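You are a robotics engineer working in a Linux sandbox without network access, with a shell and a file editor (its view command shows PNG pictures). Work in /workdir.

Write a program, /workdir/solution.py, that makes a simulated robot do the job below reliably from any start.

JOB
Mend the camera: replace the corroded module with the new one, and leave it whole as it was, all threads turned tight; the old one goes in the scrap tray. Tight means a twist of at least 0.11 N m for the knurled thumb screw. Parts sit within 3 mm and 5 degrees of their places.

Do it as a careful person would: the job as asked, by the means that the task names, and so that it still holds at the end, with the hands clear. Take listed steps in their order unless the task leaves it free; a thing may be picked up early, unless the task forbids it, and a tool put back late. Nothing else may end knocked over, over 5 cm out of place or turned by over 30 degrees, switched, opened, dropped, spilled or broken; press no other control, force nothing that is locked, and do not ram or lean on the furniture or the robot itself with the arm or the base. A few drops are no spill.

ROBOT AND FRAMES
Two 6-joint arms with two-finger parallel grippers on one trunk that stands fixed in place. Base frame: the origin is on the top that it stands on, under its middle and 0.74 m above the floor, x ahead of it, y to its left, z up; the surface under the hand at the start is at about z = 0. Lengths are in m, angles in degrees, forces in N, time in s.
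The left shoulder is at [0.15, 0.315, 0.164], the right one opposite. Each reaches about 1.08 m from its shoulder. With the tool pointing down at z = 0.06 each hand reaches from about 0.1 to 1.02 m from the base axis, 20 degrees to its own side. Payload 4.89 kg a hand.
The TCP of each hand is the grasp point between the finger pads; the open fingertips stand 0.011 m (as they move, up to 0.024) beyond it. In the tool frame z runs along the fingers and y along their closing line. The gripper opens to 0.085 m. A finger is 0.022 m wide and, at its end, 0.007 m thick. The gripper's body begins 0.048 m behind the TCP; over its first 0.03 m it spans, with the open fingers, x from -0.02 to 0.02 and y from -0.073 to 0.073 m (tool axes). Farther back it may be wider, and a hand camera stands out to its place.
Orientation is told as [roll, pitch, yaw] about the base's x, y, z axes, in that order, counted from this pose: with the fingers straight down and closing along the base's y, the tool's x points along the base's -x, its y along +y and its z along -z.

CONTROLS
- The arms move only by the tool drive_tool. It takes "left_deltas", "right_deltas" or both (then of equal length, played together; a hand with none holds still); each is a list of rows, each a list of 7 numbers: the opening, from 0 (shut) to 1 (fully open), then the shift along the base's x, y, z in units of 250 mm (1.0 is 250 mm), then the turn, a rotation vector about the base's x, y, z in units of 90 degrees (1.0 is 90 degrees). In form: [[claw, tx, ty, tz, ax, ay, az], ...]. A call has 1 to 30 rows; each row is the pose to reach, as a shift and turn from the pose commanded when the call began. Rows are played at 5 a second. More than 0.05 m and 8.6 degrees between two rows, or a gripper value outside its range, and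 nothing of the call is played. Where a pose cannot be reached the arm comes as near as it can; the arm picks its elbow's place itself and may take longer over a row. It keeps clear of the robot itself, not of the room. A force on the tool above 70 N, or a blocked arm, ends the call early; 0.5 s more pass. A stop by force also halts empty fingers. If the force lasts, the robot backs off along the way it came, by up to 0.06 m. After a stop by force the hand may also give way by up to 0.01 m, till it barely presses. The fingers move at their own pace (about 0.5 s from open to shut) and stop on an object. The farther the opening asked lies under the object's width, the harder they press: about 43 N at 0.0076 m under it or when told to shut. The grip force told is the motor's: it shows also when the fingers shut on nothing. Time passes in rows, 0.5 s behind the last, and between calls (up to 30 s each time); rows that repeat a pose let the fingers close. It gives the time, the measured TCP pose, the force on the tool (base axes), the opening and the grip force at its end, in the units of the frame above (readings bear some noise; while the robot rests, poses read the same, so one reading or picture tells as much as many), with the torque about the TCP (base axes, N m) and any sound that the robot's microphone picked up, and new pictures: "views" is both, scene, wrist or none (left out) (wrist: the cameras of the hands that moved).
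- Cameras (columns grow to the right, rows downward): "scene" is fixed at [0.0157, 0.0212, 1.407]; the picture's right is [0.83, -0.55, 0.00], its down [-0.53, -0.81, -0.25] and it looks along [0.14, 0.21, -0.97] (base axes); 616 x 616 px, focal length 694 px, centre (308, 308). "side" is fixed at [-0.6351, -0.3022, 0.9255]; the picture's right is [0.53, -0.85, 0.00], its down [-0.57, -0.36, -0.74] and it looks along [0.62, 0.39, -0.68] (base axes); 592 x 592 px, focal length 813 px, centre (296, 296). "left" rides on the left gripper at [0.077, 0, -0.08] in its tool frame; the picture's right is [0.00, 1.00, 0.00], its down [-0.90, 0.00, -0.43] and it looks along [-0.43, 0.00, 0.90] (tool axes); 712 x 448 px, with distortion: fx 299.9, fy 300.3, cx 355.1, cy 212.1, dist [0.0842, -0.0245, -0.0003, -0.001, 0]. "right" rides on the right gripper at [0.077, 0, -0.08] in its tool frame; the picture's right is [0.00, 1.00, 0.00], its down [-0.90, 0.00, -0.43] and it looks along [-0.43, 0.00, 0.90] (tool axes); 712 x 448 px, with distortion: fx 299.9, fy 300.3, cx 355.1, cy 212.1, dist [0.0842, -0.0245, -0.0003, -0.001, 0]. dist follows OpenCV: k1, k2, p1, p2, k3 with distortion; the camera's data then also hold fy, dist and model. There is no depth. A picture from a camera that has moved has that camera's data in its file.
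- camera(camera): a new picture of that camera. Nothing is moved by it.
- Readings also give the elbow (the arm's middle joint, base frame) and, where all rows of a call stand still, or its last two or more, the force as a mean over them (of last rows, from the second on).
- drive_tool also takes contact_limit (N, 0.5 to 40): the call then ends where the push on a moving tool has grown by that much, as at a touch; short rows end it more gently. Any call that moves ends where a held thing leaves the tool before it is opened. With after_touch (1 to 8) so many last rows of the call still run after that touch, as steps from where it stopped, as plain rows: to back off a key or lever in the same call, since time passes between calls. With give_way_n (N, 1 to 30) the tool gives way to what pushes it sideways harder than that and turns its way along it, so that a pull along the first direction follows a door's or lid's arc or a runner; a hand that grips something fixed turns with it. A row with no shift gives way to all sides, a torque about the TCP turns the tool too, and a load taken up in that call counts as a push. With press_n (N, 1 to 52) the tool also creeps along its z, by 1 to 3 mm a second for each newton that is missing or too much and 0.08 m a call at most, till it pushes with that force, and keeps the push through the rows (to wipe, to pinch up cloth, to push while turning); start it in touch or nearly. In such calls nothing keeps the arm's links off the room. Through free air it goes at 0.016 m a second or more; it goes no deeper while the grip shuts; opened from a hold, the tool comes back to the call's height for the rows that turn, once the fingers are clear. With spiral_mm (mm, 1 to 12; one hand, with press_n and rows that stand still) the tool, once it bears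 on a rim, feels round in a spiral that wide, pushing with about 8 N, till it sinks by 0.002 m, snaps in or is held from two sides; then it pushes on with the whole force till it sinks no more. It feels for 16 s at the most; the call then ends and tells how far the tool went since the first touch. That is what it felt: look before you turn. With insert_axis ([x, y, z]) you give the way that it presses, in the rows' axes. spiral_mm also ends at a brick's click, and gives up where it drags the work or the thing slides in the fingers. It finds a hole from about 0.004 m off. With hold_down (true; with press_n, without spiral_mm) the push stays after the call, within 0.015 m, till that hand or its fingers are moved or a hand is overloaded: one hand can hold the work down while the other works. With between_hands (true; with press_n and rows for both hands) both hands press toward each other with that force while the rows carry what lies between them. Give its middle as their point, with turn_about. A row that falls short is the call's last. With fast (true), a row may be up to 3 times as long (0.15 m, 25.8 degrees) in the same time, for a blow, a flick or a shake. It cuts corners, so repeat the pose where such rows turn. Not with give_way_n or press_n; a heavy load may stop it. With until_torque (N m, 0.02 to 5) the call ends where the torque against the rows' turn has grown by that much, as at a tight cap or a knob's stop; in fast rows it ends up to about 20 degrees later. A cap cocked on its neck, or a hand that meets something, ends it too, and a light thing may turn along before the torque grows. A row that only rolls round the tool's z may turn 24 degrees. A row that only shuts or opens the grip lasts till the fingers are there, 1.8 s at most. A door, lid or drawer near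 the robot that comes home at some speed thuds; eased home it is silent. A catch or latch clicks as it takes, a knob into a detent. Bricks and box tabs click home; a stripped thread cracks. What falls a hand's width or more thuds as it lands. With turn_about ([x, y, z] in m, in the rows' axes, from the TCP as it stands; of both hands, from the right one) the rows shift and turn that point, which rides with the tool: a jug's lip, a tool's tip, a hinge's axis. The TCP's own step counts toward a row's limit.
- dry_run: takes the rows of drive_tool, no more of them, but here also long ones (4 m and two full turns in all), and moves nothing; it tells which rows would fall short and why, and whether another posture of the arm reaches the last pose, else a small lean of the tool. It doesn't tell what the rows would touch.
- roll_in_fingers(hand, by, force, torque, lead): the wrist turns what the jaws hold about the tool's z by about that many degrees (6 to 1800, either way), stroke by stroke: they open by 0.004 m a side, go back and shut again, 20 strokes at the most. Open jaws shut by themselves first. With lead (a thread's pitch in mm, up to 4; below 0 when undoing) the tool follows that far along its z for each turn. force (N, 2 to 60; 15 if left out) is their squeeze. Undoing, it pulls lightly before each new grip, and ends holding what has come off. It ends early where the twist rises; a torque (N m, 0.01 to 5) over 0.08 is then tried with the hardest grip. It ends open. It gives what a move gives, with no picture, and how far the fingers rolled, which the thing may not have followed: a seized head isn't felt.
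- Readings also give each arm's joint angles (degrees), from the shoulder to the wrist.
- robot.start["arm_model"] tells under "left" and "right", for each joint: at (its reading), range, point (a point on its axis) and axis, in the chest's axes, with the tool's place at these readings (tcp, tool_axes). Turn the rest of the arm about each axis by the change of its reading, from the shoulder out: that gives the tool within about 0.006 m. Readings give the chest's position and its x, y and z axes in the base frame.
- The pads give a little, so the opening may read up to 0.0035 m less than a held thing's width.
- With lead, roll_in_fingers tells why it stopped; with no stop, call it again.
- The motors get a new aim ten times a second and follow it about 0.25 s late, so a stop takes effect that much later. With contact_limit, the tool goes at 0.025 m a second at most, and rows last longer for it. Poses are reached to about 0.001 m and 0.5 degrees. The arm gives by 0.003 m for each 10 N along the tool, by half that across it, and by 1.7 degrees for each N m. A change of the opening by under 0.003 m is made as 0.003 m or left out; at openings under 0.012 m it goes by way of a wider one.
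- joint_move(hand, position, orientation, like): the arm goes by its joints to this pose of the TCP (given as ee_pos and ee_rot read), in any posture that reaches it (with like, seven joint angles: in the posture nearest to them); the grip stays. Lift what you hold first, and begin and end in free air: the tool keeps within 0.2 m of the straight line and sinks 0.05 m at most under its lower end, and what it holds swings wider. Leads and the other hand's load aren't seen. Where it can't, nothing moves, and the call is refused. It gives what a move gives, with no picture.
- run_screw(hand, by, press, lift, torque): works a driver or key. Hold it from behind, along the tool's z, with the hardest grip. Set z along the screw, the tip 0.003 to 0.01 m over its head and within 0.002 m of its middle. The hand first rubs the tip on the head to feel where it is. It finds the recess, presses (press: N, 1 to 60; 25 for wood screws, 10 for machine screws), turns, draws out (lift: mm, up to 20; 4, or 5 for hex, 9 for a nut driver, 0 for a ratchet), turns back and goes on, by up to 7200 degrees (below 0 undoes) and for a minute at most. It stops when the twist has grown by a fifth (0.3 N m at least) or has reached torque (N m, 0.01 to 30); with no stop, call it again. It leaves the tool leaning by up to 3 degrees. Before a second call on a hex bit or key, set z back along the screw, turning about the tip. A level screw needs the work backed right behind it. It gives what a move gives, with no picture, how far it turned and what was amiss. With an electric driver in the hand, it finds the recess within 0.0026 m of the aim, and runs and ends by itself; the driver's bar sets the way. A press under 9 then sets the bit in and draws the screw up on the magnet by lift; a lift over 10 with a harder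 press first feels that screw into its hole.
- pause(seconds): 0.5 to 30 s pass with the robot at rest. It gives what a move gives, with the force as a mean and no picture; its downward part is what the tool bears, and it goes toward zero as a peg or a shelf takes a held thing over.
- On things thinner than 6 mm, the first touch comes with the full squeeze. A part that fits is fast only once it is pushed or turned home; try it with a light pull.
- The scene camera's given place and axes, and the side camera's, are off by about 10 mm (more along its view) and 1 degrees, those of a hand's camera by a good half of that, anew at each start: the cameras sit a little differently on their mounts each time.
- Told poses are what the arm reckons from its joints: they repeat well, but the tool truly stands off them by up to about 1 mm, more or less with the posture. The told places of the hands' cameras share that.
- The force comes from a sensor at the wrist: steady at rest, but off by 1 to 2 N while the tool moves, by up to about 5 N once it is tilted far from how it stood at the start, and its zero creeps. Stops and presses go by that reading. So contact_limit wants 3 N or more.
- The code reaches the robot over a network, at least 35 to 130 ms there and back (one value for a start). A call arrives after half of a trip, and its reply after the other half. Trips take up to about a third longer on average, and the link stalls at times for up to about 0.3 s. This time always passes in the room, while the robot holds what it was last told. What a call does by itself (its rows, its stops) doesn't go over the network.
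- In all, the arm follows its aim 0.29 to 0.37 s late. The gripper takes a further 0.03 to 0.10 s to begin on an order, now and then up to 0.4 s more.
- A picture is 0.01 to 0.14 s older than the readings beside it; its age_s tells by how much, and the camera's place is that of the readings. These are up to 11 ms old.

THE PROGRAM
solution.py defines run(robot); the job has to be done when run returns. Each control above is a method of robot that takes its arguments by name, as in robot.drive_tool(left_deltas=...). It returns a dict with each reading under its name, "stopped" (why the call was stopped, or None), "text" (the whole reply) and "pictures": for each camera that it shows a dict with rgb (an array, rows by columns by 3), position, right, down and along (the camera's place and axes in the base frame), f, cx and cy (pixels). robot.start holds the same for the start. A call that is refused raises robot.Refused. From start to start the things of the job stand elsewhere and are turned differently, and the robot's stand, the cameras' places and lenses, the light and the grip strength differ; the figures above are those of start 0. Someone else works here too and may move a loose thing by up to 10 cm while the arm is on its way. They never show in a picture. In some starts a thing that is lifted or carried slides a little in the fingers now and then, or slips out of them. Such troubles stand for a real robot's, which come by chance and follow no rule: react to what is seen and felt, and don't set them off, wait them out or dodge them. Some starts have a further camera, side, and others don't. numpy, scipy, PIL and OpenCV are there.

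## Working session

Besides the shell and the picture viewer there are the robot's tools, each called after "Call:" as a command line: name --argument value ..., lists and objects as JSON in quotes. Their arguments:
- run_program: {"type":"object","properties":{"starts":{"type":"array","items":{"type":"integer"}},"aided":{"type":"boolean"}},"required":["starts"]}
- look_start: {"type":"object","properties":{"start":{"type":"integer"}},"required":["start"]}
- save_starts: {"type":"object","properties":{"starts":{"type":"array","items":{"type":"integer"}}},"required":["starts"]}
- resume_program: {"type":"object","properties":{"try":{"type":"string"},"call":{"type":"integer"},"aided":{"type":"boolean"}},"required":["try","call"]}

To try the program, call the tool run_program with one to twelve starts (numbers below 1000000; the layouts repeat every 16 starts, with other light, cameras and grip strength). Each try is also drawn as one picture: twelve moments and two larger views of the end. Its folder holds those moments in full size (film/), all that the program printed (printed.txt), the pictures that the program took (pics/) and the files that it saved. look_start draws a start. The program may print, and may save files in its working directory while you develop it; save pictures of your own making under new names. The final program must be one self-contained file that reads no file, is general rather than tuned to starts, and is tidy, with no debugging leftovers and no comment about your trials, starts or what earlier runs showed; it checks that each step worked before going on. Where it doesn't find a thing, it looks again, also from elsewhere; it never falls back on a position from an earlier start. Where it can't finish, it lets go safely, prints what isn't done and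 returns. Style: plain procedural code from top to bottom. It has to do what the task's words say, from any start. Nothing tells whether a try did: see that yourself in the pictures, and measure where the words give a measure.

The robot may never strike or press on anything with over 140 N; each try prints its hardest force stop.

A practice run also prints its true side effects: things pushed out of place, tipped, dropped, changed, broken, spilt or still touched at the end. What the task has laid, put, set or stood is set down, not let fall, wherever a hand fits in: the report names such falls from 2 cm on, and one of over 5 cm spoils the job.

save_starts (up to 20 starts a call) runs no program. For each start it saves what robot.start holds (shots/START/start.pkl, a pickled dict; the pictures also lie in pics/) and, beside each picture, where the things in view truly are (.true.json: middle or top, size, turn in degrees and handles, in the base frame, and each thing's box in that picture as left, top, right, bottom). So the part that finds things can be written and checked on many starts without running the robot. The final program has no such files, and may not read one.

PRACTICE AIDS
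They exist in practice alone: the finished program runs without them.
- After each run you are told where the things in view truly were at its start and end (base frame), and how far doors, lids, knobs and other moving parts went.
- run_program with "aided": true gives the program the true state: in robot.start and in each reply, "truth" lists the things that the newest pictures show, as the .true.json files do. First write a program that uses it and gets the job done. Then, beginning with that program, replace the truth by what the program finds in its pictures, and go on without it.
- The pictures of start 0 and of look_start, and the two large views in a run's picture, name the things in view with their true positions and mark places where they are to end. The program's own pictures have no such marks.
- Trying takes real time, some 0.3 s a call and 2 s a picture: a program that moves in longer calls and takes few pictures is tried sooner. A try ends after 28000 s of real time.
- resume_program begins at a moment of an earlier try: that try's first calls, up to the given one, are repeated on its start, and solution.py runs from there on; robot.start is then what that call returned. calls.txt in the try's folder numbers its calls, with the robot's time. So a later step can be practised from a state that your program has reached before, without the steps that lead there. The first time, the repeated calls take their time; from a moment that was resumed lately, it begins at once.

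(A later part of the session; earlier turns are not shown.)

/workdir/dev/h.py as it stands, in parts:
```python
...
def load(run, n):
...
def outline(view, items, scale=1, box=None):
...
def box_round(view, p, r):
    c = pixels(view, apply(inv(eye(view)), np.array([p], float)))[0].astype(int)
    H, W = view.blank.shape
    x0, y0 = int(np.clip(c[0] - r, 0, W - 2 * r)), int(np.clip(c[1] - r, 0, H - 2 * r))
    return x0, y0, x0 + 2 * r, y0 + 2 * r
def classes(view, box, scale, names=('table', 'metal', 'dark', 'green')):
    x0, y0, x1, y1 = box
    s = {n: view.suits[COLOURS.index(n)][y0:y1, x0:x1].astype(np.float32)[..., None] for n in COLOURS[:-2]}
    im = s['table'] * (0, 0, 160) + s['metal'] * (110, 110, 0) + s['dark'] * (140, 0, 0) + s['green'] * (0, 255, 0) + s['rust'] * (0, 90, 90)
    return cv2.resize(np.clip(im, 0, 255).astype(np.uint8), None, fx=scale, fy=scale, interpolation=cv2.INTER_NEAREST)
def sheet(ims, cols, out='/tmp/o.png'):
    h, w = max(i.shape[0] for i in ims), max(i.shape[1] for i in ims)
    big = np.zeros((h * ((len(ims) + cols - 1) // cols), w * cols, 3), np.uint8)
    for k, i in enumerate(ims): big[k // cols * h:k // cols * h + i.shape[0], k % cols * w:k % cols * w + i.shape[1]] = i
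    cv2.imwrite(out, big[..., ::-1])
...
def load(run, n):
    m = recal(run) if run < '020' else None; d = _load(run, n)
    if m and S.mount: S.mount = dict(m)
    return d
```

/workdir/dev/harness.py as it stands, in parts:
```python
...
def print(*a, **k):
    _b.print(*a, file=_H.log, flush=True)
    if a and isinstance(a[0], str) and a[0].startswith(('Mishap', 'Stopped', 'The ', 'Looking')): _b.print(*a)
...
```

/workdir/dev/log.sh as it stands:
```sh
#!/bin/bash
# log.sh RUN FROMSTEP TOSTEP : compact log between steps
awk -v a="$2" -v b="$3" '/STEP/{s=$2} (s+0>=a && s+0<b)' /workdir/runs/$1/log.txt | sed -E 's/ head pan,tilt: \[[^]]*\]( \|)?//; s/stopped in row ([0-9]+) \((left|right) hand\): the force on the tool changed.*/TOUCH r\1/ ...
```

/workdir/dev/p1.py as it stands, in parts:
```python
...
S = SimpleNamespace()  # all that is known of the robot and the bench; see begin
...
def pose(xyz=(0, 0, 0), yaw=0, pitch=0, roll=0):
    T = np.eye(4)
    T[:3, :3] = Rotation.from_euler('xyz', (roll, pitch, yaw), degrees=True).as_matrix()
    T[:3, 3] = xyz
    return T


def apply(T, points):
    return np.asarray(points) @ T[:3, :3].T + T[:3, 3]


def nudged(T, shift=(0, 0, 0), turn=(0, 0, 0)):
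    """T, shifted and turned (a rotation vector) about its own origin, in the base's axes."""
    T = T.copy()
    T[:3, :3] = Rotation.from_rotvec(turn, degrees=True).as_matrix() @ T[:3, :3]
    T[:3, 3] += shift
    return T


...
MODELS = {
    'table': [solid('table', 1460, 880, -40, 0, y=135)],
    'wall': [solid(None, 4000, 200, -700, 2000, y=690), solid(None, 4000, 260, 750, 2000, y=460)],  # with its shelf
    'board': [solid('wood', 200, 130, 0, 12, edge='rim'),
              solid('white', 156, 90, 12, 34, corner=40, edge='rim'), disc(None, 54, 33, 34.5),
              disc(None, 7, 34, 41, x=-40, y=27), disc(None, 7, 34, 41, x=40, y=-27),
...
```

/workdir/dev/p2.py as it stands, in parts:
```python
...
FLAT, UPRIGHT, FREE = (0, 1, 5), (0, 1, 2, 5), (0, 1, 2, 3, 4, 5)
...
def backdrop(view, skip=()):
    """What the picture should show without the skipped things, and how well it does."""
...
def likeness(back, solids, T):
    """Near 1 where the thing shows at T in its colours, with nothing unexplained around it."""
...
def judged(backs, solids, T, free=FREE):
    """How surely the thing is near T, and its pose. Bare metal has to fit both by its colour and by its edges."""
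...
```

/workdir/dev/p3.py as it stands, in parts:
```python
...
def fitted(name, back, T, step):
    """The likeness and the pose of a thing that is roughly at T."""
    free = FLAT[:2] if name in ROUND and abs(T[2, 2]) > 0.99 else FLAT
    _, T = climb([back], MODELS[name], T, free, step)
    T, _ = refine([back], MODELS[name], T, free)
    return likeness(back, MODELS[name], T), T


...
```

View /tmp/o.png

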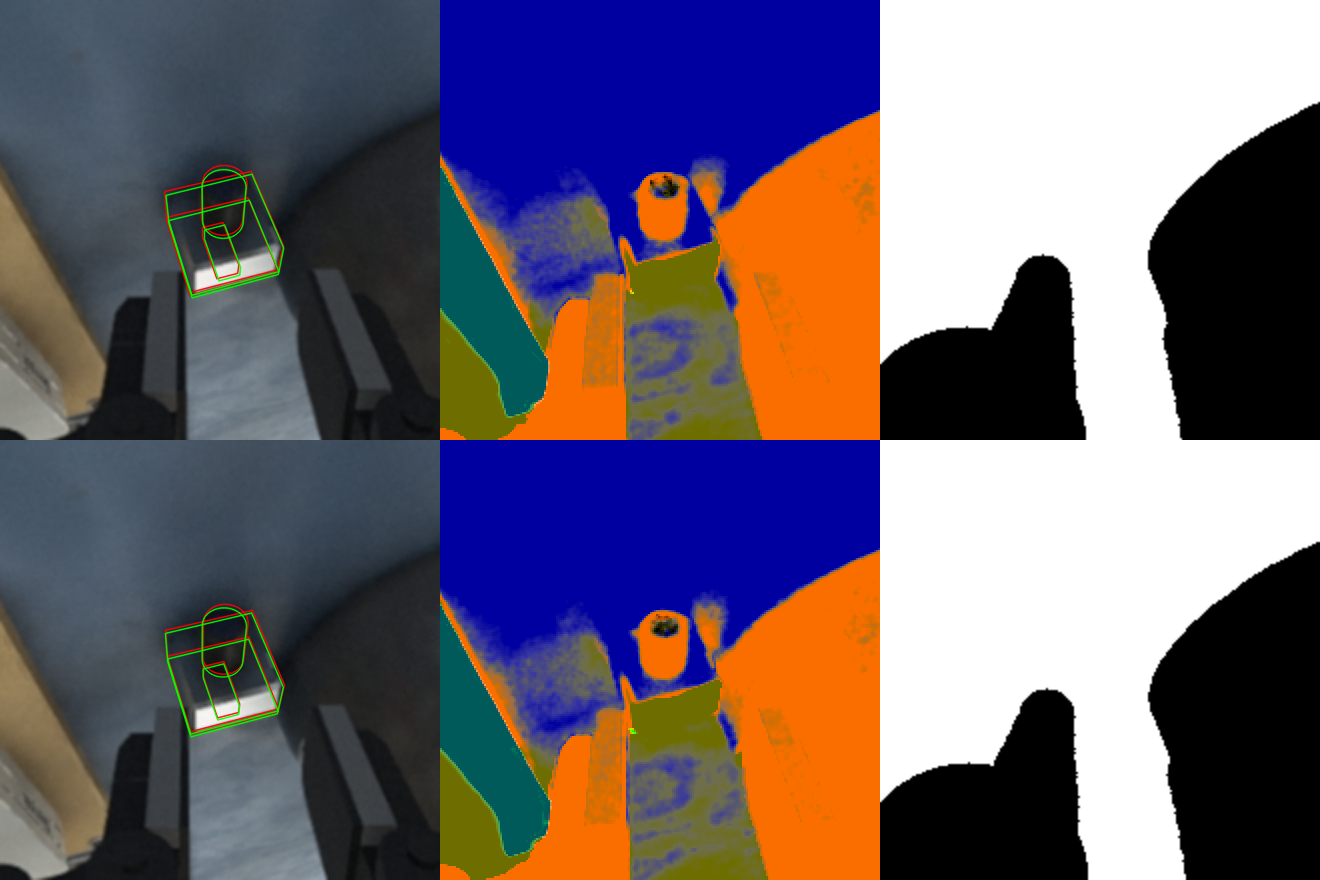

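```bash
cd /workdir; dev/log.sh 046_start114 12 16 230 | grep -v "^   c" | grep -v "pic v" | grep -v EASED | head -70
```

```text
  STEP 12 call 387
Done: fit the shroud
  FIT cover like 0.99 [ 329.5 -129.     0. ] z([0. 0. 1.]) y-134.8 moved [0.2 0.2 0. ] [0. 0. 0.] err [ 0.5  0.  -0.5] truth [0.329,-0.129,0.028] yaw -135.0 tilt 0
  PLAN ('cover','seat') left lean 0 w 0.058 seat board xy [ 0. -0. 34.] 0.3s
  FIT cover like 0.98 [ 329.5 -128.6    0. ] z([0. 0. 1.]) y-134.7 moved [0.  0.4 0. ] [0.  0.  0.1] err [ 0.5  0.4 -0.5] truth [0.329,-0.129,0.028] yaw -135.0 tilt 0
  HOLD cover True [0.7 0.7 0.6] [-0.3  0.3  0.1] was err [ 0.2  0.5 -0. ] now err [1.  1.3 0.6] truth [0.329,-0.129,0.109] yaw -135.0 tilt 0 own yaw -134.6
  HOLD cover False [0. 0. 0.] [0. 0. 0.] was err [0.3 2.  2.6] now err [0.3 2.  2.6] truth [0.118,0.199,0.107] yaw -92.0 tilt 1 own yaw -89.7
Mishap: the cover does not go into its place
  HOLD cover False [0. 0. 0.] [0. 0. 0.] was err [-0.1  1.3  2.6] now err [-0.1  1.3  2.6] truth [0.12,0.198,0.107] yaw -92.0 tilt 2 own yaw -89.9
  FIT cover like 0.99 [-31.1 170.4   0. ] z([0. 0. 1.]) y-106.1 moved [-0.1 -0.9  0. ] [ 0.   0.  -1.4] err [-0.1  0.4 -0.5] truth [-0.031,0.17,0.028] yaw -106.0 tilt 0
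  PLAN ('cover','seat') left lean 0 w 0.058 seat board xy [ 0. -0. 34.] 0.2s
  FIT cover like 0.94 [-30.7 170.5   0. ] z([0. 0. 1.]) y-106.2 moved [0.4 0.1 0. ] [ 0.   0.  -0.1] err [ 0.3  0.5 -0.5] truth [-0.031,0.17,0.028] yaw -106.0 tilt 0
  DROP cover lift 1 5 board xyz [  29. -149.   96.]
Mishap: the cover slipped out of the fingers
  LOCATE cover sure 0.98 [-32.5 173.1   0.3] z([-0.001 -0.001  1.   ]) y72.4 tilt 0 board [  27. -150.    0.] err [ 0.5  1.1 -0.2] truth [-0.033,0.172,0.028] yaw -108.0 tilt 0 2.8s
  PLAN ('cover','seat') left lean 0 w 0.058 seat board xy [ 0. -0. 34.] 0.2s
  FIT cover like 0.99 [-32.2 173.3   0. ] z([0. 0. 1.]) y-107.6 moved [0.2 0.2 0. ] [-0. -0. -0.] err [ 0.8  1.3 -0.5] truth [-0.033,0.172,0.028] yaw -108.0 tilt 0
  HOLD cover True [-0.3 -0.9  0.5] [ 0.1 -0.   0.1] was err [ 0.   0.7 -0.5] now err [-0.3 -0.3  0. ] truth [-0.032,0.173,0.11] yaw -108.0 tilt 0 own yaw -107.5
  HOLD cover False [0. 0. 0.] [0. 0. 0.] was err [-0.1  0.1  0.2] now err [-0.1  0.1  0.2] truth [0.118,0.2,0.109] yaw -90.0 tilt 0 own yaw -89.8
  PRESSED -0.3
  FIT cover like 0.98 [118.3 201.1  34. ] z([0. 0. 1.]) y-89.7 moved [0.4 0.8 0. ] [0.  0.  0.1] err [ 0.3  1.1 -0.5] truth [0.118,0.2,0.062] yaw -90.0 tilt 0
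  STEP 13 call 545
Done: fit the cover
  FIT left thumb screw like 0.80 [370.5  33.    8. ] z([ 0.443 -0.896  0.   ]) y26.3 moved [1.2 1.6 0. ] [ 0.  -0.  -3.7] err [-0.2  0.6 -0. ] truth [0.371,0.032,0.008] yaw -151.0 tilt 90
  PLAN ('left thumb screw','seat') left lean 45 w 0.016 seat board xy [-62.  -0.  46.] 0.1s
  FIT left thumb screw like 0.52 [372.7  28.5   8. ] z([ 0.531 -0.847  0.   ]) y32.1 moved [ 2.2 -4.5  0. ] [-0.   0.   5.8] err [ 2.  -3.9 -0. ] truth [0.371,0.032,0.008] yaw -151.0 tilt 90
  LOCATE left thumb screw sure 0.87 [370.6  33.5   8.8] z([ 0.511 -0.86   0.   ]) y-59.3 tilt 90 board [167. 252.   9.] err [-0.2  1.1  0.8] truth [0.371,0.032,0.008] yaw -151.0 tilt 90 1.1s
  PLAN ('left thumb screw','seat') left lean 45 w 0.016 seat board xy [-62.  -0.  46.] 0.1s
  FIT left thumb screw like 0.95 [367.5  37.9   8. ] z([ 0.512 -0.859  0.   ]) y30.8 moved [-3.   4.4  0. ] [-0.  -0.   0.1] err [-3.2  5.5 -0. ] truth [0.371,0.032,0.008] yaw -151.0 tilt 90
  HOLD left thumb screw True [0. 0. 0.] [0. 0. 0.] was err [-0.6  0.  -6.5] now err [-0.6  0.  -6.5] truth [0.118,0.262,0.103] yaw 15.0 tilt 1 own yaw -90.0
  FIT left thumb screw like 0.99 [126.8 261.9  46.4] z([0. 0. 1.]) y-89.9 moved [ 9.1 -0.3  0. ] [0. 0. 0.] err [ 8.8 -0.1 -0.1] truth [0.118,0.262,0.047] yaw 15.0 tilt 0
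  LOCATE left thumb screw sure 0.84 [118.7 261.9  46.9] z([0. 0. 1.]) y-115.7 tilt 0 board [-62.   1.  47.] err [ 0.7 -0.1  0.4] truth [0.118,0.262,0.047] yaw 15.0 tilt 0 1.5s
  STEP 14 call 585
Done: fit the left thumb screw
  FIT right thumb screw like 0.78 [ 149.2 -147.5    8. ] z([-0.893 -0.45   0.   ]) y-63.2 moved [-0.1  1.3  0. ] [-0.  -0.   5.1] err [ 0.7  2.3 -0. ] truth [0.148,-0.15,0.008] yaw -68.0 tilt 90
  PLAN ('right thumb screw','seat') left lean 45 w 0.016 seat board xy [62. -0. 46.] 0.2s
  FIT right thumb screw like 0.66 [ 141.2 -147.5    8. ] z([-0.393 -0.919  0.   ]) y-23.2 moved [-8.  0.  0.] [ 0.   0.  40.1] err [-7.   2.1 -0. ] truth [0.148,-0.15,0.008] yaw -68.0 tilt 90
  FIT right thumb screw like 0.61 [ 144.2 -142.7    8. ] z([-0.194 -0.981  0.   ]) y-11.2 moved [3.  4.7 0. ] [-0.  0. 12.] err [-3.9  6.8 -0. ] truth [0.148,-0.15,0.008] yaw -68.0 tilt 90
  PLAN ('right thumb screw','seat') left lean 110 w 0.016 stage board xy [349. -10.   8.] 0.9s
  FIT right thumb screw like 0.54 [ 144.1 -145.4    8. ] z([-0.533 -0.846  0.   ]) y-32.2 moved [-0.1 -2.7  0. ] [  0.    0.  -21.1] err [-4.2  4.2 -0. ] truth [0.148,-0.15,0.008] yaw -68.0 tilt 90
  LOCATE right thumb screw sure 0.82 [ 149.1 -148.4    8.5] z([-0.944 -0.329  0.   ]) y-160.8 tilt 90 board [349.  30.   8.] err [0.6 1.5 0.5] truth [0.148,-0.15,0.008] yaw -68.0 tilt 90 1.1s
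  PLAN ('right thumb screw','seat') left lean 45 w 0.016 seat board xy [62. -0. 46.] 0.2s
  FIT right thumb screw like 0.62 [ 140.6 -149.3    8. ] z([-0.534 -0.846  0.   ]) y-32.3 moved [-8.5 -0.9  0. ] [ 0.  -0.  38.6] err [-7.7  0.3 -0. ] truth [0.148,-0.15,0.008] yaw -68.0 tilt 90
  FIT right thumb screw like 0.88 [ 149.3 -148.3    8. ] z([-0.942 -0.337  0.   ]) y-70.3 moved [8.7 1.  0. ] [ -0.   -0.  -38.1] err [ 0.8  1.6 -0. ] truth [0.148,-0.15,0.008] yaw -68.0 tilt 90
  LOCATE right thumb screw sure 0.74 [ 149.8 -149.2    9.4] z([-0.917 -0.4    0.   ]) y-156.4 tilt 90 board [349.  31.   9.] err [1.4 0.6 1.4] truth [0.148,-0.15,0.008] yaw -68.0 tilt 90 1.3s
  PLAN ('right thumb screw','seat') left lean 45 w 0.016 seat board xy [62. -0. 46.] 0.2s
  FIT right thumb screw like 0.68 [ 147.9 -145.6    8. ] z([-0.347 -0.938  0.   ]) y-20.3 moved [-1.9  3.6  0. ] [-0.   0.  46.1] err [-0.2  3.9 -0. ] truth [0.148,-0.15,0.008] yaw -68.0 tilt 90
  FIT right thumb screw like 0.54 [ 145.7 -141.     8. ] z([-0.25  -0.968  0.   ]) y-14.5 moved [-2.3  4.6  0. ] [-0.  -0.   5.8] err [-2.5  8.5 -0. ] truth [0.148,-0.15,0.008] yaw -68.0 tilt 90
  LOCATE right thumb screw sure 0.82 [ 149.8 -148.8    9. ] z([-0.924 -0.382  0.   ]) y-157.5 tilt 90 board [349.  31.   9.] err [1.3 1.  1. ] truth [0.148,-0.15,0.008] yaw -68.0 tilt 90 1.2s
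  PLAN ('right thumb screw','seat') left lean 45 w 0.016 seat board xy [62. -0. 46.] 0.1s
  FIT right thumb screw like 0.78 [ 143.1 -152.     8. ] z([-0.999 -0.036  0.   ]) y-87.9 moved [-6.7 -3.2  0. ] [  0.   -0.  -20.4] err [-5.4 -2.  -0. ] truth [0.148,-0.15,0.008] yaw -68.0 tilt 90
  FIT right thumb screw like 0.91 [ 149.  -148.1    8. ] z([-0.922 -0.388  0.   ]) y-67.2 moved [5.9 3.9 0. ] [-0.  -0.  20.8] err [ 0.6  1.7 -0. ] truth [0.148,-0.15,0.008] yaw -68.0 tilt 90
  PLAN ('right thumb screw','seat') left lean 45 w 0.016 seat board xy [62. -0. 46.] 0.2s
  FIT right thumb screw like 0.70 [ 139.4 -151.2    8. ] z([-0.737 -0.676  0.   ]) y-47.5 moved [-9.6 -3.1  0. ] [ 0.  -0.  19.7] err [-9.  -1.5 -0. ] truth [0.148,-0.15,0.008] yaw -68.0 tilt 90
  FIT right thumb screw like 0.88 [ 149.7 -148.5    8. ] z([-0.946 -0.325  0.   ]) y-71.0 moved [10.3  2.7  0. ] [ -0.   -0.  -23.6] err [ 1.2  1.4 -0. ] truth [0.148,-0.15,0.008] yaw -68.0 tilt 90
  PLAN ('right thumb screw','seat') left lean 45 w 0.016 seat board xy [62. -0. 46.] 0.2s
  FIT right thumb screw like 0.72 [ 140.7 -150.6    8. ] z([-0.687 -0.727  0.   ]) y-43.4 moved [-9.  -2.1  0. ] [ 0.   0.  27.7] err [-7.6 -1.  -0. ] truth [0.148,-0.15,0.008] yaw -68.0 tilt 90
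  FIT right thumb screw like 0.67 [ 148.6 -146.7    8. ] z([-0.877 -0.481  0.   ]) y-61.2 moved [7.9 3.9 0. ] [  0.    0.  -17.9] err [ 0.1  3.  -0. ] truth [0.148,-0.15,0.008] yaw -68.0 tilt 90
  PLAN ('right thumb screw','seat') left lean 45 w 0.016 seat board xy [62. -0. 46.] 0.2s
  FIT right thumb screw like 0.65 [ 147.1 -147.6    8. ] z([-0.264 -0.964  0.   ]) y-15.3 moved [-1.4 -0.8  0. ] [ 0.   0.  45.9] err [-1.   1.9 -0. ] truth [0.148,-0.15,0.008] yaw -68.0 tilt 90
Mishap: the right thumb screw could not be brought to the seat
  FIT right thumb screw like 0.60 [ 145. -144.    8.] z([-0.528 -0.849  0.   ]) y-31.8 moved [-2.1  3.6  0. ] [ -0.   -0.  -16.5] err [-3.3  5.6 -0. ] truth [0.148,-0.15,0.008] yaw -68.0 tilt 90
  PLAN ('right thumb screw','seat') left lean 110 w 0.016 stage board xy [329. -10.   8.] 0.8s
  FIT right thumb screw like 0.61 [ 144.3 -144.6    8. ] z([-0.339 -0.941  0.   ]) y-19.8 moved [-0.6 -0.7  0. ] [ 0.  0. 12.] err [-3.8  4.9 -0. ] truth [0.148,-0.15,0.008] yaw -68.0 tilt 90
  FIT right thumb screw like 0.61 [ 143.  -142.2    8. ] z([-0.26  -0.966  0.   ]) y-15.1 moved [-1.3  2.4  0. ] [-0.   0.   4.7] err [-5.1  7.3 -0. ] truth [0.148,-0.15,0.008] yaw -68.0 tilt 90
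  PLAN ('right thumb screw','seat') left lean 110 w 0.016 stage board xy [349. -70.   8.] 1.1s
  FIT right thumb screw like 0.58 [ 141.  -144.5    8. ] z([-0.064 -0.998  0.   ]) y-3.7 moved [-2.  -2.3  0. ] [ 0.   0.  11.4] err [-7.  5. -0.] truth [0.148,-0.15,0.008] yaw -68.0 tilt 90
  FIT right thumb screw like 0.62 [ 141.2 -145.1    8. ] z([ 0.298 -0.954  0.   ]) y17.4 moved [ 0.2 -0.6  0. ] [-0.  0. 21.] err [-6.7  4.4 -0. ] truth [0.148,-0.15,0.008] yaw -68.0 tilt 90
  PLAN ('right thumb screw','seat') left lean 110 w 0.016 stage board xy [349.  30.   8.] 0.8s
  FIT right thumb screw like 0.59 [ 139.4 -140.9    8. ] z([ 0.22  -0.975  0.   ]) y12.7 moved [-1.8  4.3  0. ] [-0.  -0.  -4.6] err [-8.5  8.6 -0. ] truth [0.148,-0.15,0.008] yaw -68.0 tilt 90
```

```bash
cd /workdir; for r in runs/043* runs/046*; do grep -h "FIT .* thumb screw" $r/log.txt | sed -E "s/.*like ([0-9.]+) .*z\(\[(.*)\]\).*moved (\[[^]]*\]) (\[[^]]*\]) err (\[[^]]*\]).*tilt (.*)/$(basename $r) \1 \3 \4 \5 \6/" | grep -v " 0$" ; done | awk '{print}' | cut -c1-120 | sed -E 's/ +/ /g' | python3 -c "
import sys,re,numpy as np
R=[]
for l in sys.stdin:
    n=re.findall(r'-?\d+\.?\d*',l.split(' ',1)[1])
    if len(n)<11: continue
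    n=list(map(float,n)); R.append((l.split()[0],n[0],np.hypot(n[1],n[2]),abs(n[6]),np.hypot(n[7],n[8])))
e=np.array([r[4] for r in R]); print(len(R),np.percentile(e,[50,75,90,95,99]))
for r in R:
    if r[4]>2.0: print(r[0],*['%.2f'%x for x in r[1:]])
"
```

```text
221 [  1.80277564   4.83321839   8.90505474  13.84954873 187.09935789]
043_start100 0.48 4.78 6.70 5.02
043_start101 0.85 1.40 0.40 2.60
043_start101 0.94 0.40 11.50 2.79
043_start101 0.73 0.45 7.40 3.20
043_start101 0.97 2.56 5.80 4.11
043_start102 0.81 2.97 10.70 2.83
043_start102 0.90 4.12 13.00 4.70
043_start102 0.85 2.30 14.30 2.12
043_start102 0.91 5.16 17.30 4.74
043_start104 0.95 3.85 9.00 4.24
043_start104 0.69 6.10 0.20 6.61
043_start104 0.88 1.13 2.20 2.50
043_start104 0.97 3.82 7.50 4.36
043_start109 0.44 8.85 8.50 10.25
043_start110 0.60 5.60 2.40 6.34
043_start110 0.96 4.11 1.70 4.16
043_start110 0.18 12.45 0.10 12.30
043_start110 0.94 3.98 12.70 5.14
043_start110 0.95 3.85 3.00 4.97
043_start112 0.70 5.11 2.20 5.32
043_start125 0.70 6.41 26.10 7.16
043_start125 0.78 6.11 17.90 2.04
043_start125 0.75 3.40 5.70 4.21
043_start125 0.82 2.41 1.40 2.21
043_start131 0.36 6.94 1.80 7.23
043_start131 0.88 3.54 3.00 3.64
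043_start131 0.81 2.92 0.30 2.42
043_start146 0.92 5.03 1.40 5.86
043_start88 0.53 6.41 7.60 6.41
043_start88 0.93 3.24 13.90 3.14
043_start88 0.62 5.32 0.10 5.65
043_start88 0.92 4.44 14.40 3.59
043_start88 0.97 4.18 14.40 3.45
043_start88 0.99 4.30 5.90 3.55
046_start113 0.31 7.87 3.10 8.63
046_start113 0.95 0.70 11.50 2.41
046_start113 0.48 7.38 5.90 7.42
046_start113 0.90 3.04 5.90 3.51
046_start114 0.92 6.91 0.00 6.36
046_start114 0.52 5.01 5.80 4.38
046_start114 0.95 5.33 0.10 6.36
046_start114 0.78 1.30 5.10 2.40
046_start114 0.66 8.00 40.10 7.31
046_start114 0.61 5.58 12.00 7.84
046_start114 0.54 2.70 21.10 5.94
046_start114 0.62 8.55 38.60 7.71
046_start114 0.68 4.07 46.10 3.91
046_start114 0.54 5.14 5.80 8.86
046_start114 0.78 7.42 20.40 5.76
046_start114 0.70 10.09 19.70 9.12
046_start114 0.72 9.24 27.70 7.67
046_start114 0.67 8.81 17.90 3.00
046_start114 0.65 1.61 45.90 2.15
046_start114 0.60 4.17 16.50 6.50
046_start114 0.61 0.92 12.00 6.20
046_start114 0.61 2.73 4.70 8.91
046_start114 0.58 3.05 11.40 8.60
046_start114 0.62 0.63 21.00 8.02
046_start114 0.59 4.66 4.60 12.09
046_start114 0.63 2.48 0.10 12.57
046_start114 0.58 5.41 15.20 13.83
046_start114 0.58 7.62 28.10 8.90
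046_start114 0.69 6.00 9.10 14.38
046_start114 0.70 0.99 1.60 13.85
046_start114 0.90 2.79 5.30 2.88
046_start115 0.84 3.69 0.80 2.82
046_start115 0.00 6.71 0.00 42.15
046_start115 0.60 0.81 1.00 14.58
046_start115 0.83 2.13 0.30 2.15
046_start115 0.86 2.30 0.90 2.26
046_start115 0.60 2.91 0.60 131.85
046_start115 0.18 6.91 0.20 331.07
046_start115 0.69 4.30 0.00 7.96
046_start115 0.78 3.11 2.20 162.92
046_start115 0.68 4.72 0.60 96.05
046_start115 0.66 3.76 2.70 135.46
046_start115 0.74 0.00 0.00 8.49
046_start115 0.59 0.00 0.00 193.15
046_start115 0.54 1.68 0.60 131.49
046_start115 0.47 8.21 13.90 210.99
046_start115 0.71 1.92 2.10 2.68
046_start115 0.83 1.81 1.40 3.32
046_start116 0.93 4.40 4.90 4.31
046_start117 0.71 6.07 2.90 5.96
046_start117 0.90 1.65 1.20 2.15
046_start117 0.68 6.49 2.80 4.88
046_start117 0.73 3.05 4.30 2.98
046_start121 0.81 2.50 1.90 4.48
046_start121 0.89 2.11 0.80 4.14
046_start121 0.82 1.61 3.60 4.18
046_start122 0.87 5.46 0.40 4.83
046_start122 0.86 2.42 0.70 2.02
046_start122 0.88 2.28 1.10 3.85
046_start123 0.84 3.00 7.60 3.27
046_start124 0.32 10.18 2.40 9.95
046_start124 0.70 4.02 0.00 10.52
046_start124 0.68 1.36 0.00 10.08
046_start124 0.57 10.77 17.60 9.20
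046_start126 0.95 4.09 9.70 4.71
046_start126 0.89 4.92 14.40 3.55
046_start126 0.95 5.74 10.20 5.10
046_start126 0.75 1.44 2.80 2.42
```

```bash
cd /workdir; for r in runs/03[5-9]* runs/04*; do grep -h "LOCATE .* thumb screw" $r/log.txt 2>/dev/null | sed -E "s/.*sure ([0-9.]+) .*z\(\[(.*)\]\).* tilt ([0-9]+) board .* err (\[[^]]*\]).*yaw (.*) tilt ([0-9]+).*/$(basename $r) \1 \2 \3 \4 \5 \6/" ; done | python3 -c "
import sys,re,numpy as np
R=[]
for l in sys.stdin:
    n=re.findall(r'-?\d+\.?\d*',l.split(' ',1)[1])
    if len(n)!=10: continue
    n=list(map(float,n)); 
    if n[0]<0.55: continue
    R.append((l.split()[0],n[0],n[4],n[9],np.hypot(n[5],n[6]),n[7]))
e=np.array([r[4] for r in R]); print(len(R),np.percentile(e,[50,75,90,95,99]))
for r in R:
    if r[4]>2.0: print(r[0],*['%.2f'%x for x in r[1:]])
"; grep -A1 "pic v" runs/046_start114/log.txt | grep -B1 "FIT right thumb" | grep pic | head -12;  grep -A1 "pic v" runs/046_start114/log.txt | grep -B1 "FIT left thumb" | grep pic | head
```

```text
95 [  1.20415946   2.14095657  75.00623539 264.53168605 330.33847102]
035_start64 0.72 34.00 0.00 73.56 22.80
035_start64 0.73 63.00 0.00 75.75 15.30
035_start64 0.79 69.00 0.00 73.89 36.00
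035_start65 0.62 50.00 180.00 178.98 78.50
035_start65 0.71 97.00 0.00 47.44 26.60
035_start66 0.65 77.00 90.00 264.13 61.20
035_start66 0.74 82.00 90.00 285.37 56.40
035_start66 0.61 57.00 90.00 329.59 35.20
035_start66 0.68 72.00 90.00 278.34 69.70
035_start66 0.58 79.00 90.00 265.48 -0.80
035_start66 0.68 23.00 90.00 342.12 38.30
036_start64 0.76 180.00 90.00 7.18 6.90
036_start64 0.68 180.00 90.00 7.64 8.30
036_start64 0.57 90.00 0.00 85.40 -33.90
036_start68 0.68 90.00 90.00 2.22 4.20
036_start70 0.57 90.00 10.00 9.71 9.50
036_start70 0.89 0.00 10.00 2.05 -1.50
036_start70 0.64 180.00 90.00 7.71 5.70
037_start73 0.84 90.00 90.00 2.06 1.00
043_start109 0.82 0.00 0.00 2.61 0.80
046_start114 0.82 90.00 90.00 2.61 -0.20
046_start115 0.65 90.00 90.00 14.14 2.80
046_start115 0.66 90.00 90.00 127.13 25.10
046_start117 0.81 0.00 0.00 2.62 -0.10
046_start117 0.82 0.00 0.00 2.36 -0.30
046_start124 0.70 180.00 90.00 6.50 8.90
  c191 pic v026 left ['attempt', 'bring']
  c203 pic v028 left ['bring', 'shift_part']
  c587 pic v089 left ['look_again', 'look_at']
  c592 pic v090 left ['attempt', 'bring']
  c594 pic v091 left ['look_again', 'look_at']
  c596 pic v092 left ['attempt', 'bring']
  c610 pic v096 left ['attempt', 'bring']
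  c613 pic v097 left ['look_again', 'look_at']
  c623 pic v101 left ['attempt', 'bring']
  c627 pic v102 left ['look_again', 'look_at']
  c637 pic v106 left ['attempt', 'bring']
  c641 pic v107 left ['look_again', 'look_at']
  c122 pic v018 left ['bring', 'shift_part']
  c547 pic v078 left ['look_again', 'look_at']
  c549 pic v079 left ['attempt', 'bring']
  c563 pic v083 left ['attempt', 'bring']
  c577 pic v085 left ['bring', 'shift_part']
```

```bash
cd /workdir; cat > /tmp/a.py <<'E'
exec(open('/workdir/dev/h.py').read())
ims=[]
for n,name in ((79,'left thumb screw'),(83,'left thumb screw'),(89,'right thumb screw'),(90,'right thumb screw'),(96,'right thumb screw'),(97,'right thumb screw')):
    d=load('046_start114',n); v=d['view']; T=S.things[name]
    b=box_round(v,T[:3,3],45)
    back=backdrop(v,(name,))
    like,T2=fitted(name,back,T,0.003)
    print(like, likeness(back,MODELS[name],T))
    ims+= [outline(v,[],3,b),outline(v,[(MODELS[name],T,(255,0,0)),(MODELS[name],T2,(0,255,0))],3,b), classes(v,b,3)]
sheet(ims,6)
E
python3 /tmp/a.py
```

```text
0.5197025524819663 0.8018879045071285
0.9496294831576413 0.88251710921999
0.7767525599782914 0.8178197570552067
0.6597320292415467 0.9632270909562896
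0.6194125414704169 0.9469670326031113
0.8814006196516302 0.21810229023193134
```

View /tmp/o.png

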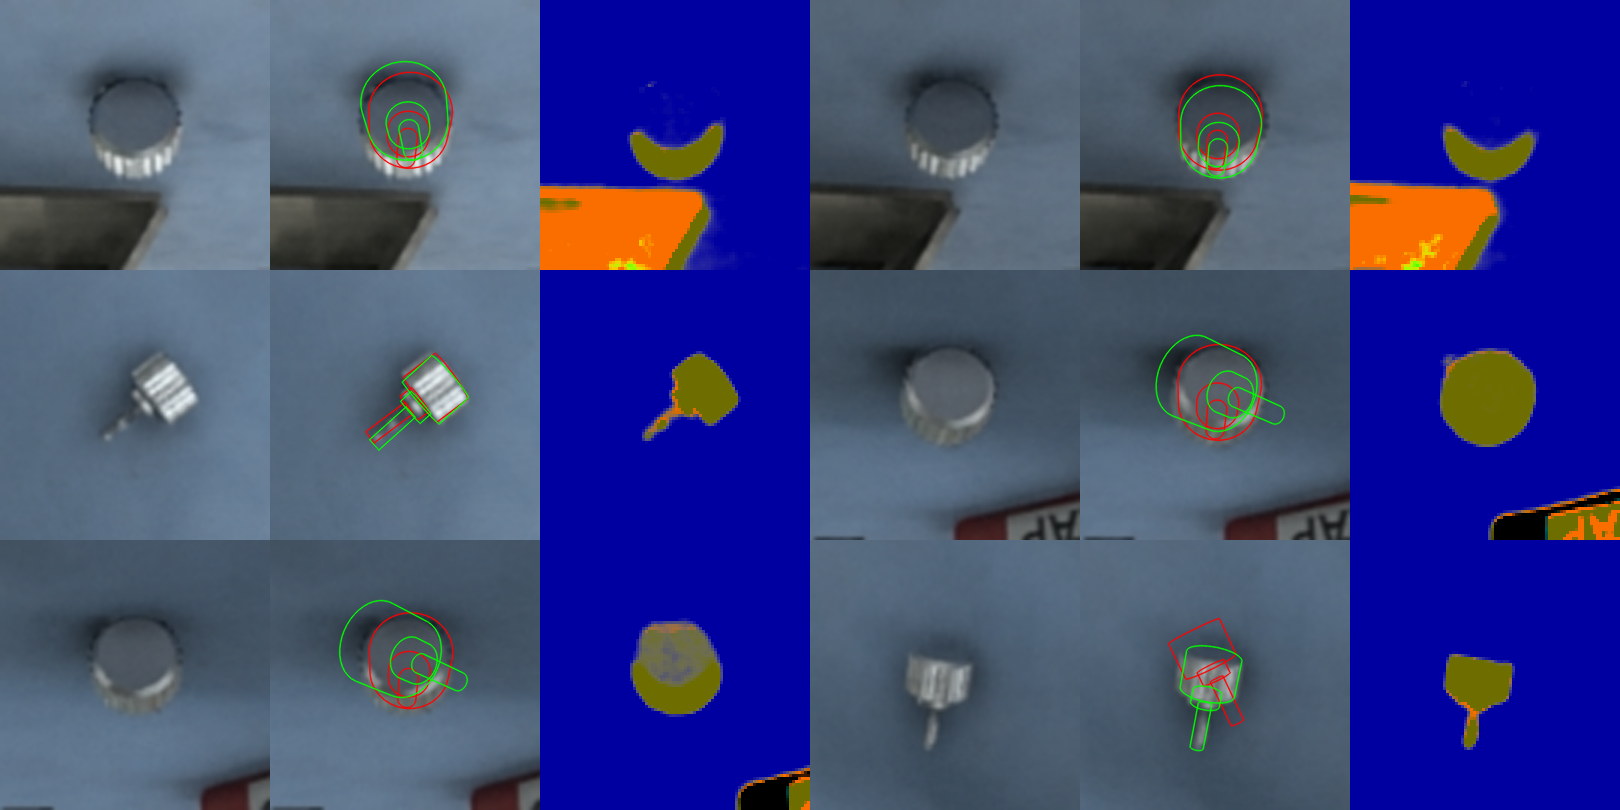

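```bash
cd /workdir; cat > /tmp/st.py <<'E'
import re,glob,numpy as np,collections
R=collections.defaultdict(list)
for f in sorted(glob.glob('runs/04[0-6]*/log.txt')):
    ctx=None
    for l in open(f):
        if 'pic v' in l: ctx=l.split('[')[1].strip()[:-1]; pic=l.split()[2]; first=True
        elif l.startswith('  FIT') and ctx and first:
            first=False
            m=re.match(r'  FIT (.*) like ([-\d.]+) .*moved (\[.*?\]) (\[.*?\]) err (\[.*?\]).*tilt (\S+)',l)
            if not m: continue
            g=lambda s: np.array(s.strip('[]').split(),float)
            mv,er=g(m[3]),g(m[5]); before=np.hypot(*(er-mv)[:2])
            nm='screw' if 'screw' in m[1] else m[1]
            if before<15: R[nm,ctx,m[6] if m[6] in('0','90') else 'x'].append((float(m[2]),before,np.hypot(*er[:2]),f.split('/')[1],pic))
for k,v in sorted(R.items()):
    a=np.array([x[:3] for x in v]); p=lambda c: np.round(np.percentile(a[:,c],[50,90,100]),1)
    print(k,len(v),'like min/p10',np.round(np.percentile(a[:,0],[0,10]),2),'before',p(1),'after',p(2))
print([x for x in R['screw',"'look_again', 'look_at'",'90'] if x[2]>2.5])
E
python3 /tmp/st.py
```

```text
('cover', "'attempt', 'bring'", '0') 26 like min/p10 [0.8  0.96] before [1.1 1.8 1.9] after [1.1 1.6 1.8]
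('cover', "'bring', 'shift_part'", '0') 47 like min/p10 [0.8  0.97] before [0.6 1.  1.6] after [1.1 1.6 1.9]
('cover', "'look_again', 'look_at'", '0') 23 like min/p10 [0.93 0.99] before [0.7 1.2 1.6] after [1.  1.8 1.9]
('new module', "'attempt', 'bring'", '0') 26 like min/p10 [0.8  0.82] before [1.3 2.2 2.4] after [1.2 1.8 2.3]
('new module', "'attempt', 'bring'", '90') 97 like min/p10 [0.27 0.33] before [1.  1.8 3.2] after [1.5 2.2 4.9]
('new module', "'bring', 'shift_part'", '0') 32 like min/p10 [0.7  0.76] before [0.6 0.9 1.8] after [1.4 5.1 5.8]
('new module', "'bring', 'shift_part'", '90') 7 like min/p10 [0.73 0.8 ] before [1.3 1.7 1.9] after [1.6 1.8 1.8]
('new module', "'bring', 'shift_part'", 'x') 14 like min/p10 [0.84 0.89] before [0.3 0.5 0.7] after [0.9 3.9 7.4]
('new module', "'look_again', 'look_at'", '0') 25 like min/p10 [0.78 0.83] before [0.7 1.  1.8] after [1.3 2.2 2.4]
('new module', "'look_again', 'look_at'", '90') 52 like min/p10 [0.65 0.8 ] before [1.5 2.6 6.6] after [1.2 2.8 3.4]
('new module', "'look_again', 'search'", '90') 1 like min/p10 [0.81 0.81] before [12.4 12.4 12.4] after [11.4 11.4 11.4]
('new module', "'search', 'look_at'", '90') 6 like min/p10 [0.69 0.76] before [0.5 2.3 3.5] after [0.8 1.8 2.8]
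('old module', "'attempt', 'bring'", '0') 1 like min/p10 [0.77 0.77] before [0.2 0.2 0.2] after [0.1 0.1 0.1]
('old module', "'attempt', 'bring'", '90') 1 like min/p10 [0.8 0.8] before [0.9 0.9 0.9] after [1.6 1.6 1.6]
('old module', "'bring', 'shift_part'", '0') 23 like min/p10 [0.61 0.66] before [0.6 0.9 2.1] after [1.3 4.8 7.3]
('old module', "'bring', 'shift_part'", '90') 1 like min/p10 [0.83 0.83] before [1.6 1.6 1.6] after [1.7 1.7 1.7]
('old module', "'look_again', 'look_at'", '0') 11 like min/p10 [0.66 0.68] before [0.5 1.  2.2] after [0.8 1.8 2.5]
('old module', "'look_again', 'look_at'", '90') 2 like min/p10 [0.72 0.72] before [1.5 1.5 1.5] after [1.1 1.3 1.4]
('ring', "'attempt', 'bring'", '0') 29 like min/p10 [0.87 0.92] before [0.9 1.6 2.5] after [1.  1.8 2.6]
('ring', "'bring', 'shift_part'", '0') 46 like min/p10 [0.92 0.96] before [0.5 0.9 1.3] after [1.1 1.9 2.8]
('ring', "'bring', 'shift_part'", 'x') 3 like min/p10 [0.98 0.98] before [1.3 1.5 1.5] after [1.1 1.1 1.1]
('ring', "'look_again', 'look_at'", '0') 25 like min/p10 [0.94 0.95] before [0.5 0.7 1.3] after [1.  1.6 2.5]
('screw', "'attempt', 'bring'", '90') 83 like min/p10 [0.18 0.6 ] before [ 1.4  4.  14.4] after [ 2.8  8.4 14.6]
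('screw', "'attempt', 'bring'", 'x') 1 like min/p10 [0.98 0.98] before [1.1 1.1 1.1] after [0.9 0.9 0.9]
('screw', "'bring', 'shift_part'", '0') 45 like min/p10 [0.83 0.95] before [0.4 0.7 0.9] after [ 2.1 15.2 26.1]
('screw', "'bring', 'shift_part'", '90') 52 like min/p10 [0.31 0.6 ] before [ 1.2  2.  12.4] after [ 1.7  6.4 12.6]
('screw', "'bring', 'shift_part'", 'x') 1 like min/p10 [0.57 0.57] before [1.7 1.7 1.7] after [9.2 9.2 9.2]
('screw', "'look_again', 'look_at'", '90') 72 like min/p10 [0.54 0.67] before [ 1.6  7.2 12.3] after [ 1.5  6.3 14.4]
('screw', "'look_again', 'look_at'", 'x') 1 like min/p10 [1. 1.] before [0.9 0.9 0.9] after [1. 1. 1.]
('screw', "'search', 'look_at'", '90') 2 like min/p10 [0.69 0.7 ] before [8.5 8.5 8.5] after [8.2 8.4 8.5]
('shroud', "'attempt', 'bring'", '0') 26 like min/p10 [0.5  0.78] before [1.  1.5 2.9] after [1.  1.7 1.9]
('shroud', "'attempt', 'bring'", '90') 2 like min/p10 [0.51 0.55] before [1.3 1.4 1.4] after [0.8 1.1 1.2]
('shroud', "'attempt', 'bring'", 'x') 1 like min/p10 [0.75 0.75] before [1.1 1.1 1.1] after [1. 1. 1.]
('shroud', "'bring', 'shift_part'", '0') 47 like min/p10 [0.48 0.8 ] before [0.5 0.9 1.9] after [1.  1.7 3.1]
('shroud', "'bring', 'shift_part'", '90') 1 like min/p10 [0.84 0.84] before [3.4 3.4 3.4] after [2.2 2.2 2.2]
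('shroud', "'look_again', 'look_at'", '0') 23 like min/p10 [0.51 0.65] before [0.4 0.9 1.8] after [1.1 1.5 2.9]
('shroud', "'look_again', 'look_at'", '90') 1 like min/p10 [0.91 0.91] before [3.3 3.3 3.3] after [1.5 1.5 1.5]
('tray', "'bring', 'shift_part'", 'x') 25 like min/p10 [0.   0.83] before [1.1 2.2 2.6] after [1.3 2.2 2.5]
('tray', "'look_again', 'look_at'", 'x') 62 like min/p10 [0.8  0.85] before [1.6 3.3 7.7] after [1.3 2.5 3.8]
('tray', "'survey_board', 'look_at'", 'x') 24 like min/p10 [0.68 0.87] before [ 3.3  6.1 13.3] after [ 3.   6.2 13.3]
[(0.85, np.float64(1.252996408614167), np.float64(2.596150997149434), '043_start101', 'v044'), (0.73, np.float64(2.8861739379323623), np.float64(3.1953090617340916), '043_start101', 'v046'), (0.61, np.float64(7.212489168102785), np.float64(7.8390050389064045), '046_start114', 'v091'), (0.54, np.float64(3.9051248379533274), np.float64(8.860022573334675), '046_start114', 'v102'), (0.67, np.float64(7.851751396981441), np.float64(3.0016662039607267), '046_start114', 'v111'), (0.6, np.float64(2.3323807579381195), np.float64(6.5), '046_start114', 'v113'), (0.61, np.float64(6.2008063991709985), np.float64(8.905054744357274), '046_start114', 'v115'), (0.62, np.float64(8.521150157109075), np.float64(8.0156097709407), '046_start114', 'v117'), (0.58, np.float64(12.322743201089601), np.float64(13.831124321616084), '046_start114', 'v121'), (0.69, np.float64(8.902246907382427), np.float64(14.375326083258077), '046_start114', 'v123'), (0.83, np.float64(1.565247584249853), np.float64(3.3241540277189325), '046_start115', 'v116'), (0.73, np.float64(0.10000000000000009), np.float64(2.9832867780352594), '046_start117', 'v068'), (0.89, np.float64(2.408318915758459), np.float64(4.1436698710201325), '046_start121', 'v062'), (0.7, np.float64(6.5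), np.float64(10.519030373565807), '046_start124', 'v071')]
```

```bash
cd /workdir; cat > /tmp/ev.py <<'E'
exec(open('/workdir/dev/h.py').read())
import re,collections
R=collections.defaultdict(list); rng=np.random.default_rng(0)
for f in sorted(glob.glob('runs/04[36]*/log.txt')):
    ctx=None; run=f.split('/')[1]
    for l in open(f):
        if 'pic v' in l: ctx=l.split('[')[1].strip()[:-1]; pic=int(l.split()[2][1:]); first=True
        elif l.startswith('  FIT') and ctx and first:
            first=False
            m=re.match(r'  FIT (.*screw) like ([-\d.]+) .*moved (\[.*?\]) (\[.*?\]) err (\[.*?\]).*tilt (\S+)',l)
            if not m: continue
            g=lambda s: np.array(s.strip('[]').split(),float)
            mv,er=g(m[3]),g(m[5]); before=np.hypot(*(er-mv)[:2])
            if before>3.5: continue
            name=m[1]; d=load(run,pic); T=S.things[name]; true=T[:3,3]*1000-(er-mv)
            back=backdrop(d['view'],(name,))
            if 'shift_part' in ctx: back.known=~back.hidden
            row=[before,np.hypot(*er[:2])]
            for off in (0,0.006,0.012,0.04):
                T0=nudged(T,apply(pose(yaw=rng.uniform(0,360)),(off,0,0)))
                free=FLAT[:2] if abs(T[2,2])>0.99 else FLAT
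                s,T1=judged([back],MODELS[name],T0,free)
                row+=[likeness(back,MODELS[name],T0),s,np.hypot(*(T1[:3,3]*1000-true)[:2])]
            R[ctx,m[6]=='0'].append(row)
for k,v in R.items():
    a=np.array(v); p=lambda c,q: np.round(np.percentile(a[:,c],q),2)
    print(k,len(v),'before',p(0,[50,90,100]),'fit',p(1,[50,90,100]))
    for j,off in enumerate((0,6,12,40)): print('   off',off,'like',p(2+3*j,[0,10,50,90,100]),'judged',p(3+3*j,[0,10,50,90,100]),'err',p(4+3*j,[50,90,100]))
E
time python3 /tmp/ev.py
```

```text
("'bring', 'shift_part'", False) 51 before [1.22 1.84 2.43] fit [1.71 6.36 9.95]
   off 0 like [0.23 0.65 0.81 0.95 0.97] judged [-0.02  0.1   0.69  0.83  0.91] err [ 1.72  9.69 13.85]
   off 6 like [0.11 0.24 0.33 0.61 0.74] judged [0.07 0.1  0.16 0.75 0.89] err [ 5.59  9.38 11.06]
   off 12 like [-0.09 -0.04  0.11  0.29  0.49] judged [-0.09 -0.02  0.1   0.1   0.17] err [11.97 13.72 14.26]
   off 40 like [-0.19 -0.08  0.    0.07  0.7 ] judged [-0.19 -0.08  0.    0.07  0.1 ] err [40.08 41.18 44.07]
("'look_again', 'look_at'", False) 53 before [1.25 2.39 3.13] fit [1.35 2.58 6.5 ]
   off 0 like [0.38 0.65 0.79 0.86 1.  ] judged [0.54 0.67 0.78 0.86 1.  ] err [1.26 2.86 8.6 ]
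   off 6 like [0.1  0.17 0.28 0.44 0.57] judged [0.03 0.13 0.6  0.83 0.93] err [ 1.98 10.23 11.55]
   off 12 like [-0.06 -0.03  0.03  0.1   0.15] judged [-0.11 -0.05  0.1   0.29  0.47] err [11.5  14.29 16.09]
   off 40 like [-0.07  0.    0.    0.    0.01] judged [-0.07  0.    0.    0.    0.13] err [40.21 41.13 42.84]
("'attempt', 'bring'", False) 75 before [1.2  2.37 3.35] fit [ 1.84  6.94 12.3 ]
   off 0 like [0.57 0.76 0.86 0.96 0.99] judged [0.08 0.1  0.62 0.86 0.96] err [ 1.77  7.59 13.38]
   off 6 like [0.12 0.23 0.34 0.6  0.98] judged [-0.01  0.1   0.1   0.62  0.91] err [ 5.77 10.38 12.74]
   off 12 like [-0.13 -0.02  0.15  0.3   0.59] judged [-0.13 -0.    0.1   0.1   0.77] err [11.9  13.36 14.79]
   off 40 like [-0.27 -0.03  0.    0.01  0.75] judged [-0.27 -0.03  0.    0.06  0.14] err [39.97 41.68 42.69]
("'bring', 'shift_part'", True) 45 before [0.45 0.69 0.92] fit [ 2.1  15.17 26.13]
   off 0 like [0.85 0.93 0.99 1.   1.  ] judged [0.43 0.61 0.71 0.94 1.  ] err [ 1.56  3.29 10.34]
   off 6 like [0.68 0.84 0.98 1.   1.  ] judged [0.42 0.47 0.64 0.9  1.  ] err [ 3.52  6.68 13.12]
   off 12 like [0.56 0.89 0.98 1.   1.  ] judged [0.1  0.1  0.52 0.7  0.79] err [12.35 15.09 17.34]
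   off 40 like [-0.1  -0.02  0.81  1.    1.  ] judged [-0.11 -0.02  0.38  0.53  0.64] err [40.42 46.38 53.52]
real	0m26.944s
user	0m26.855s
sys	0m0.612s
```

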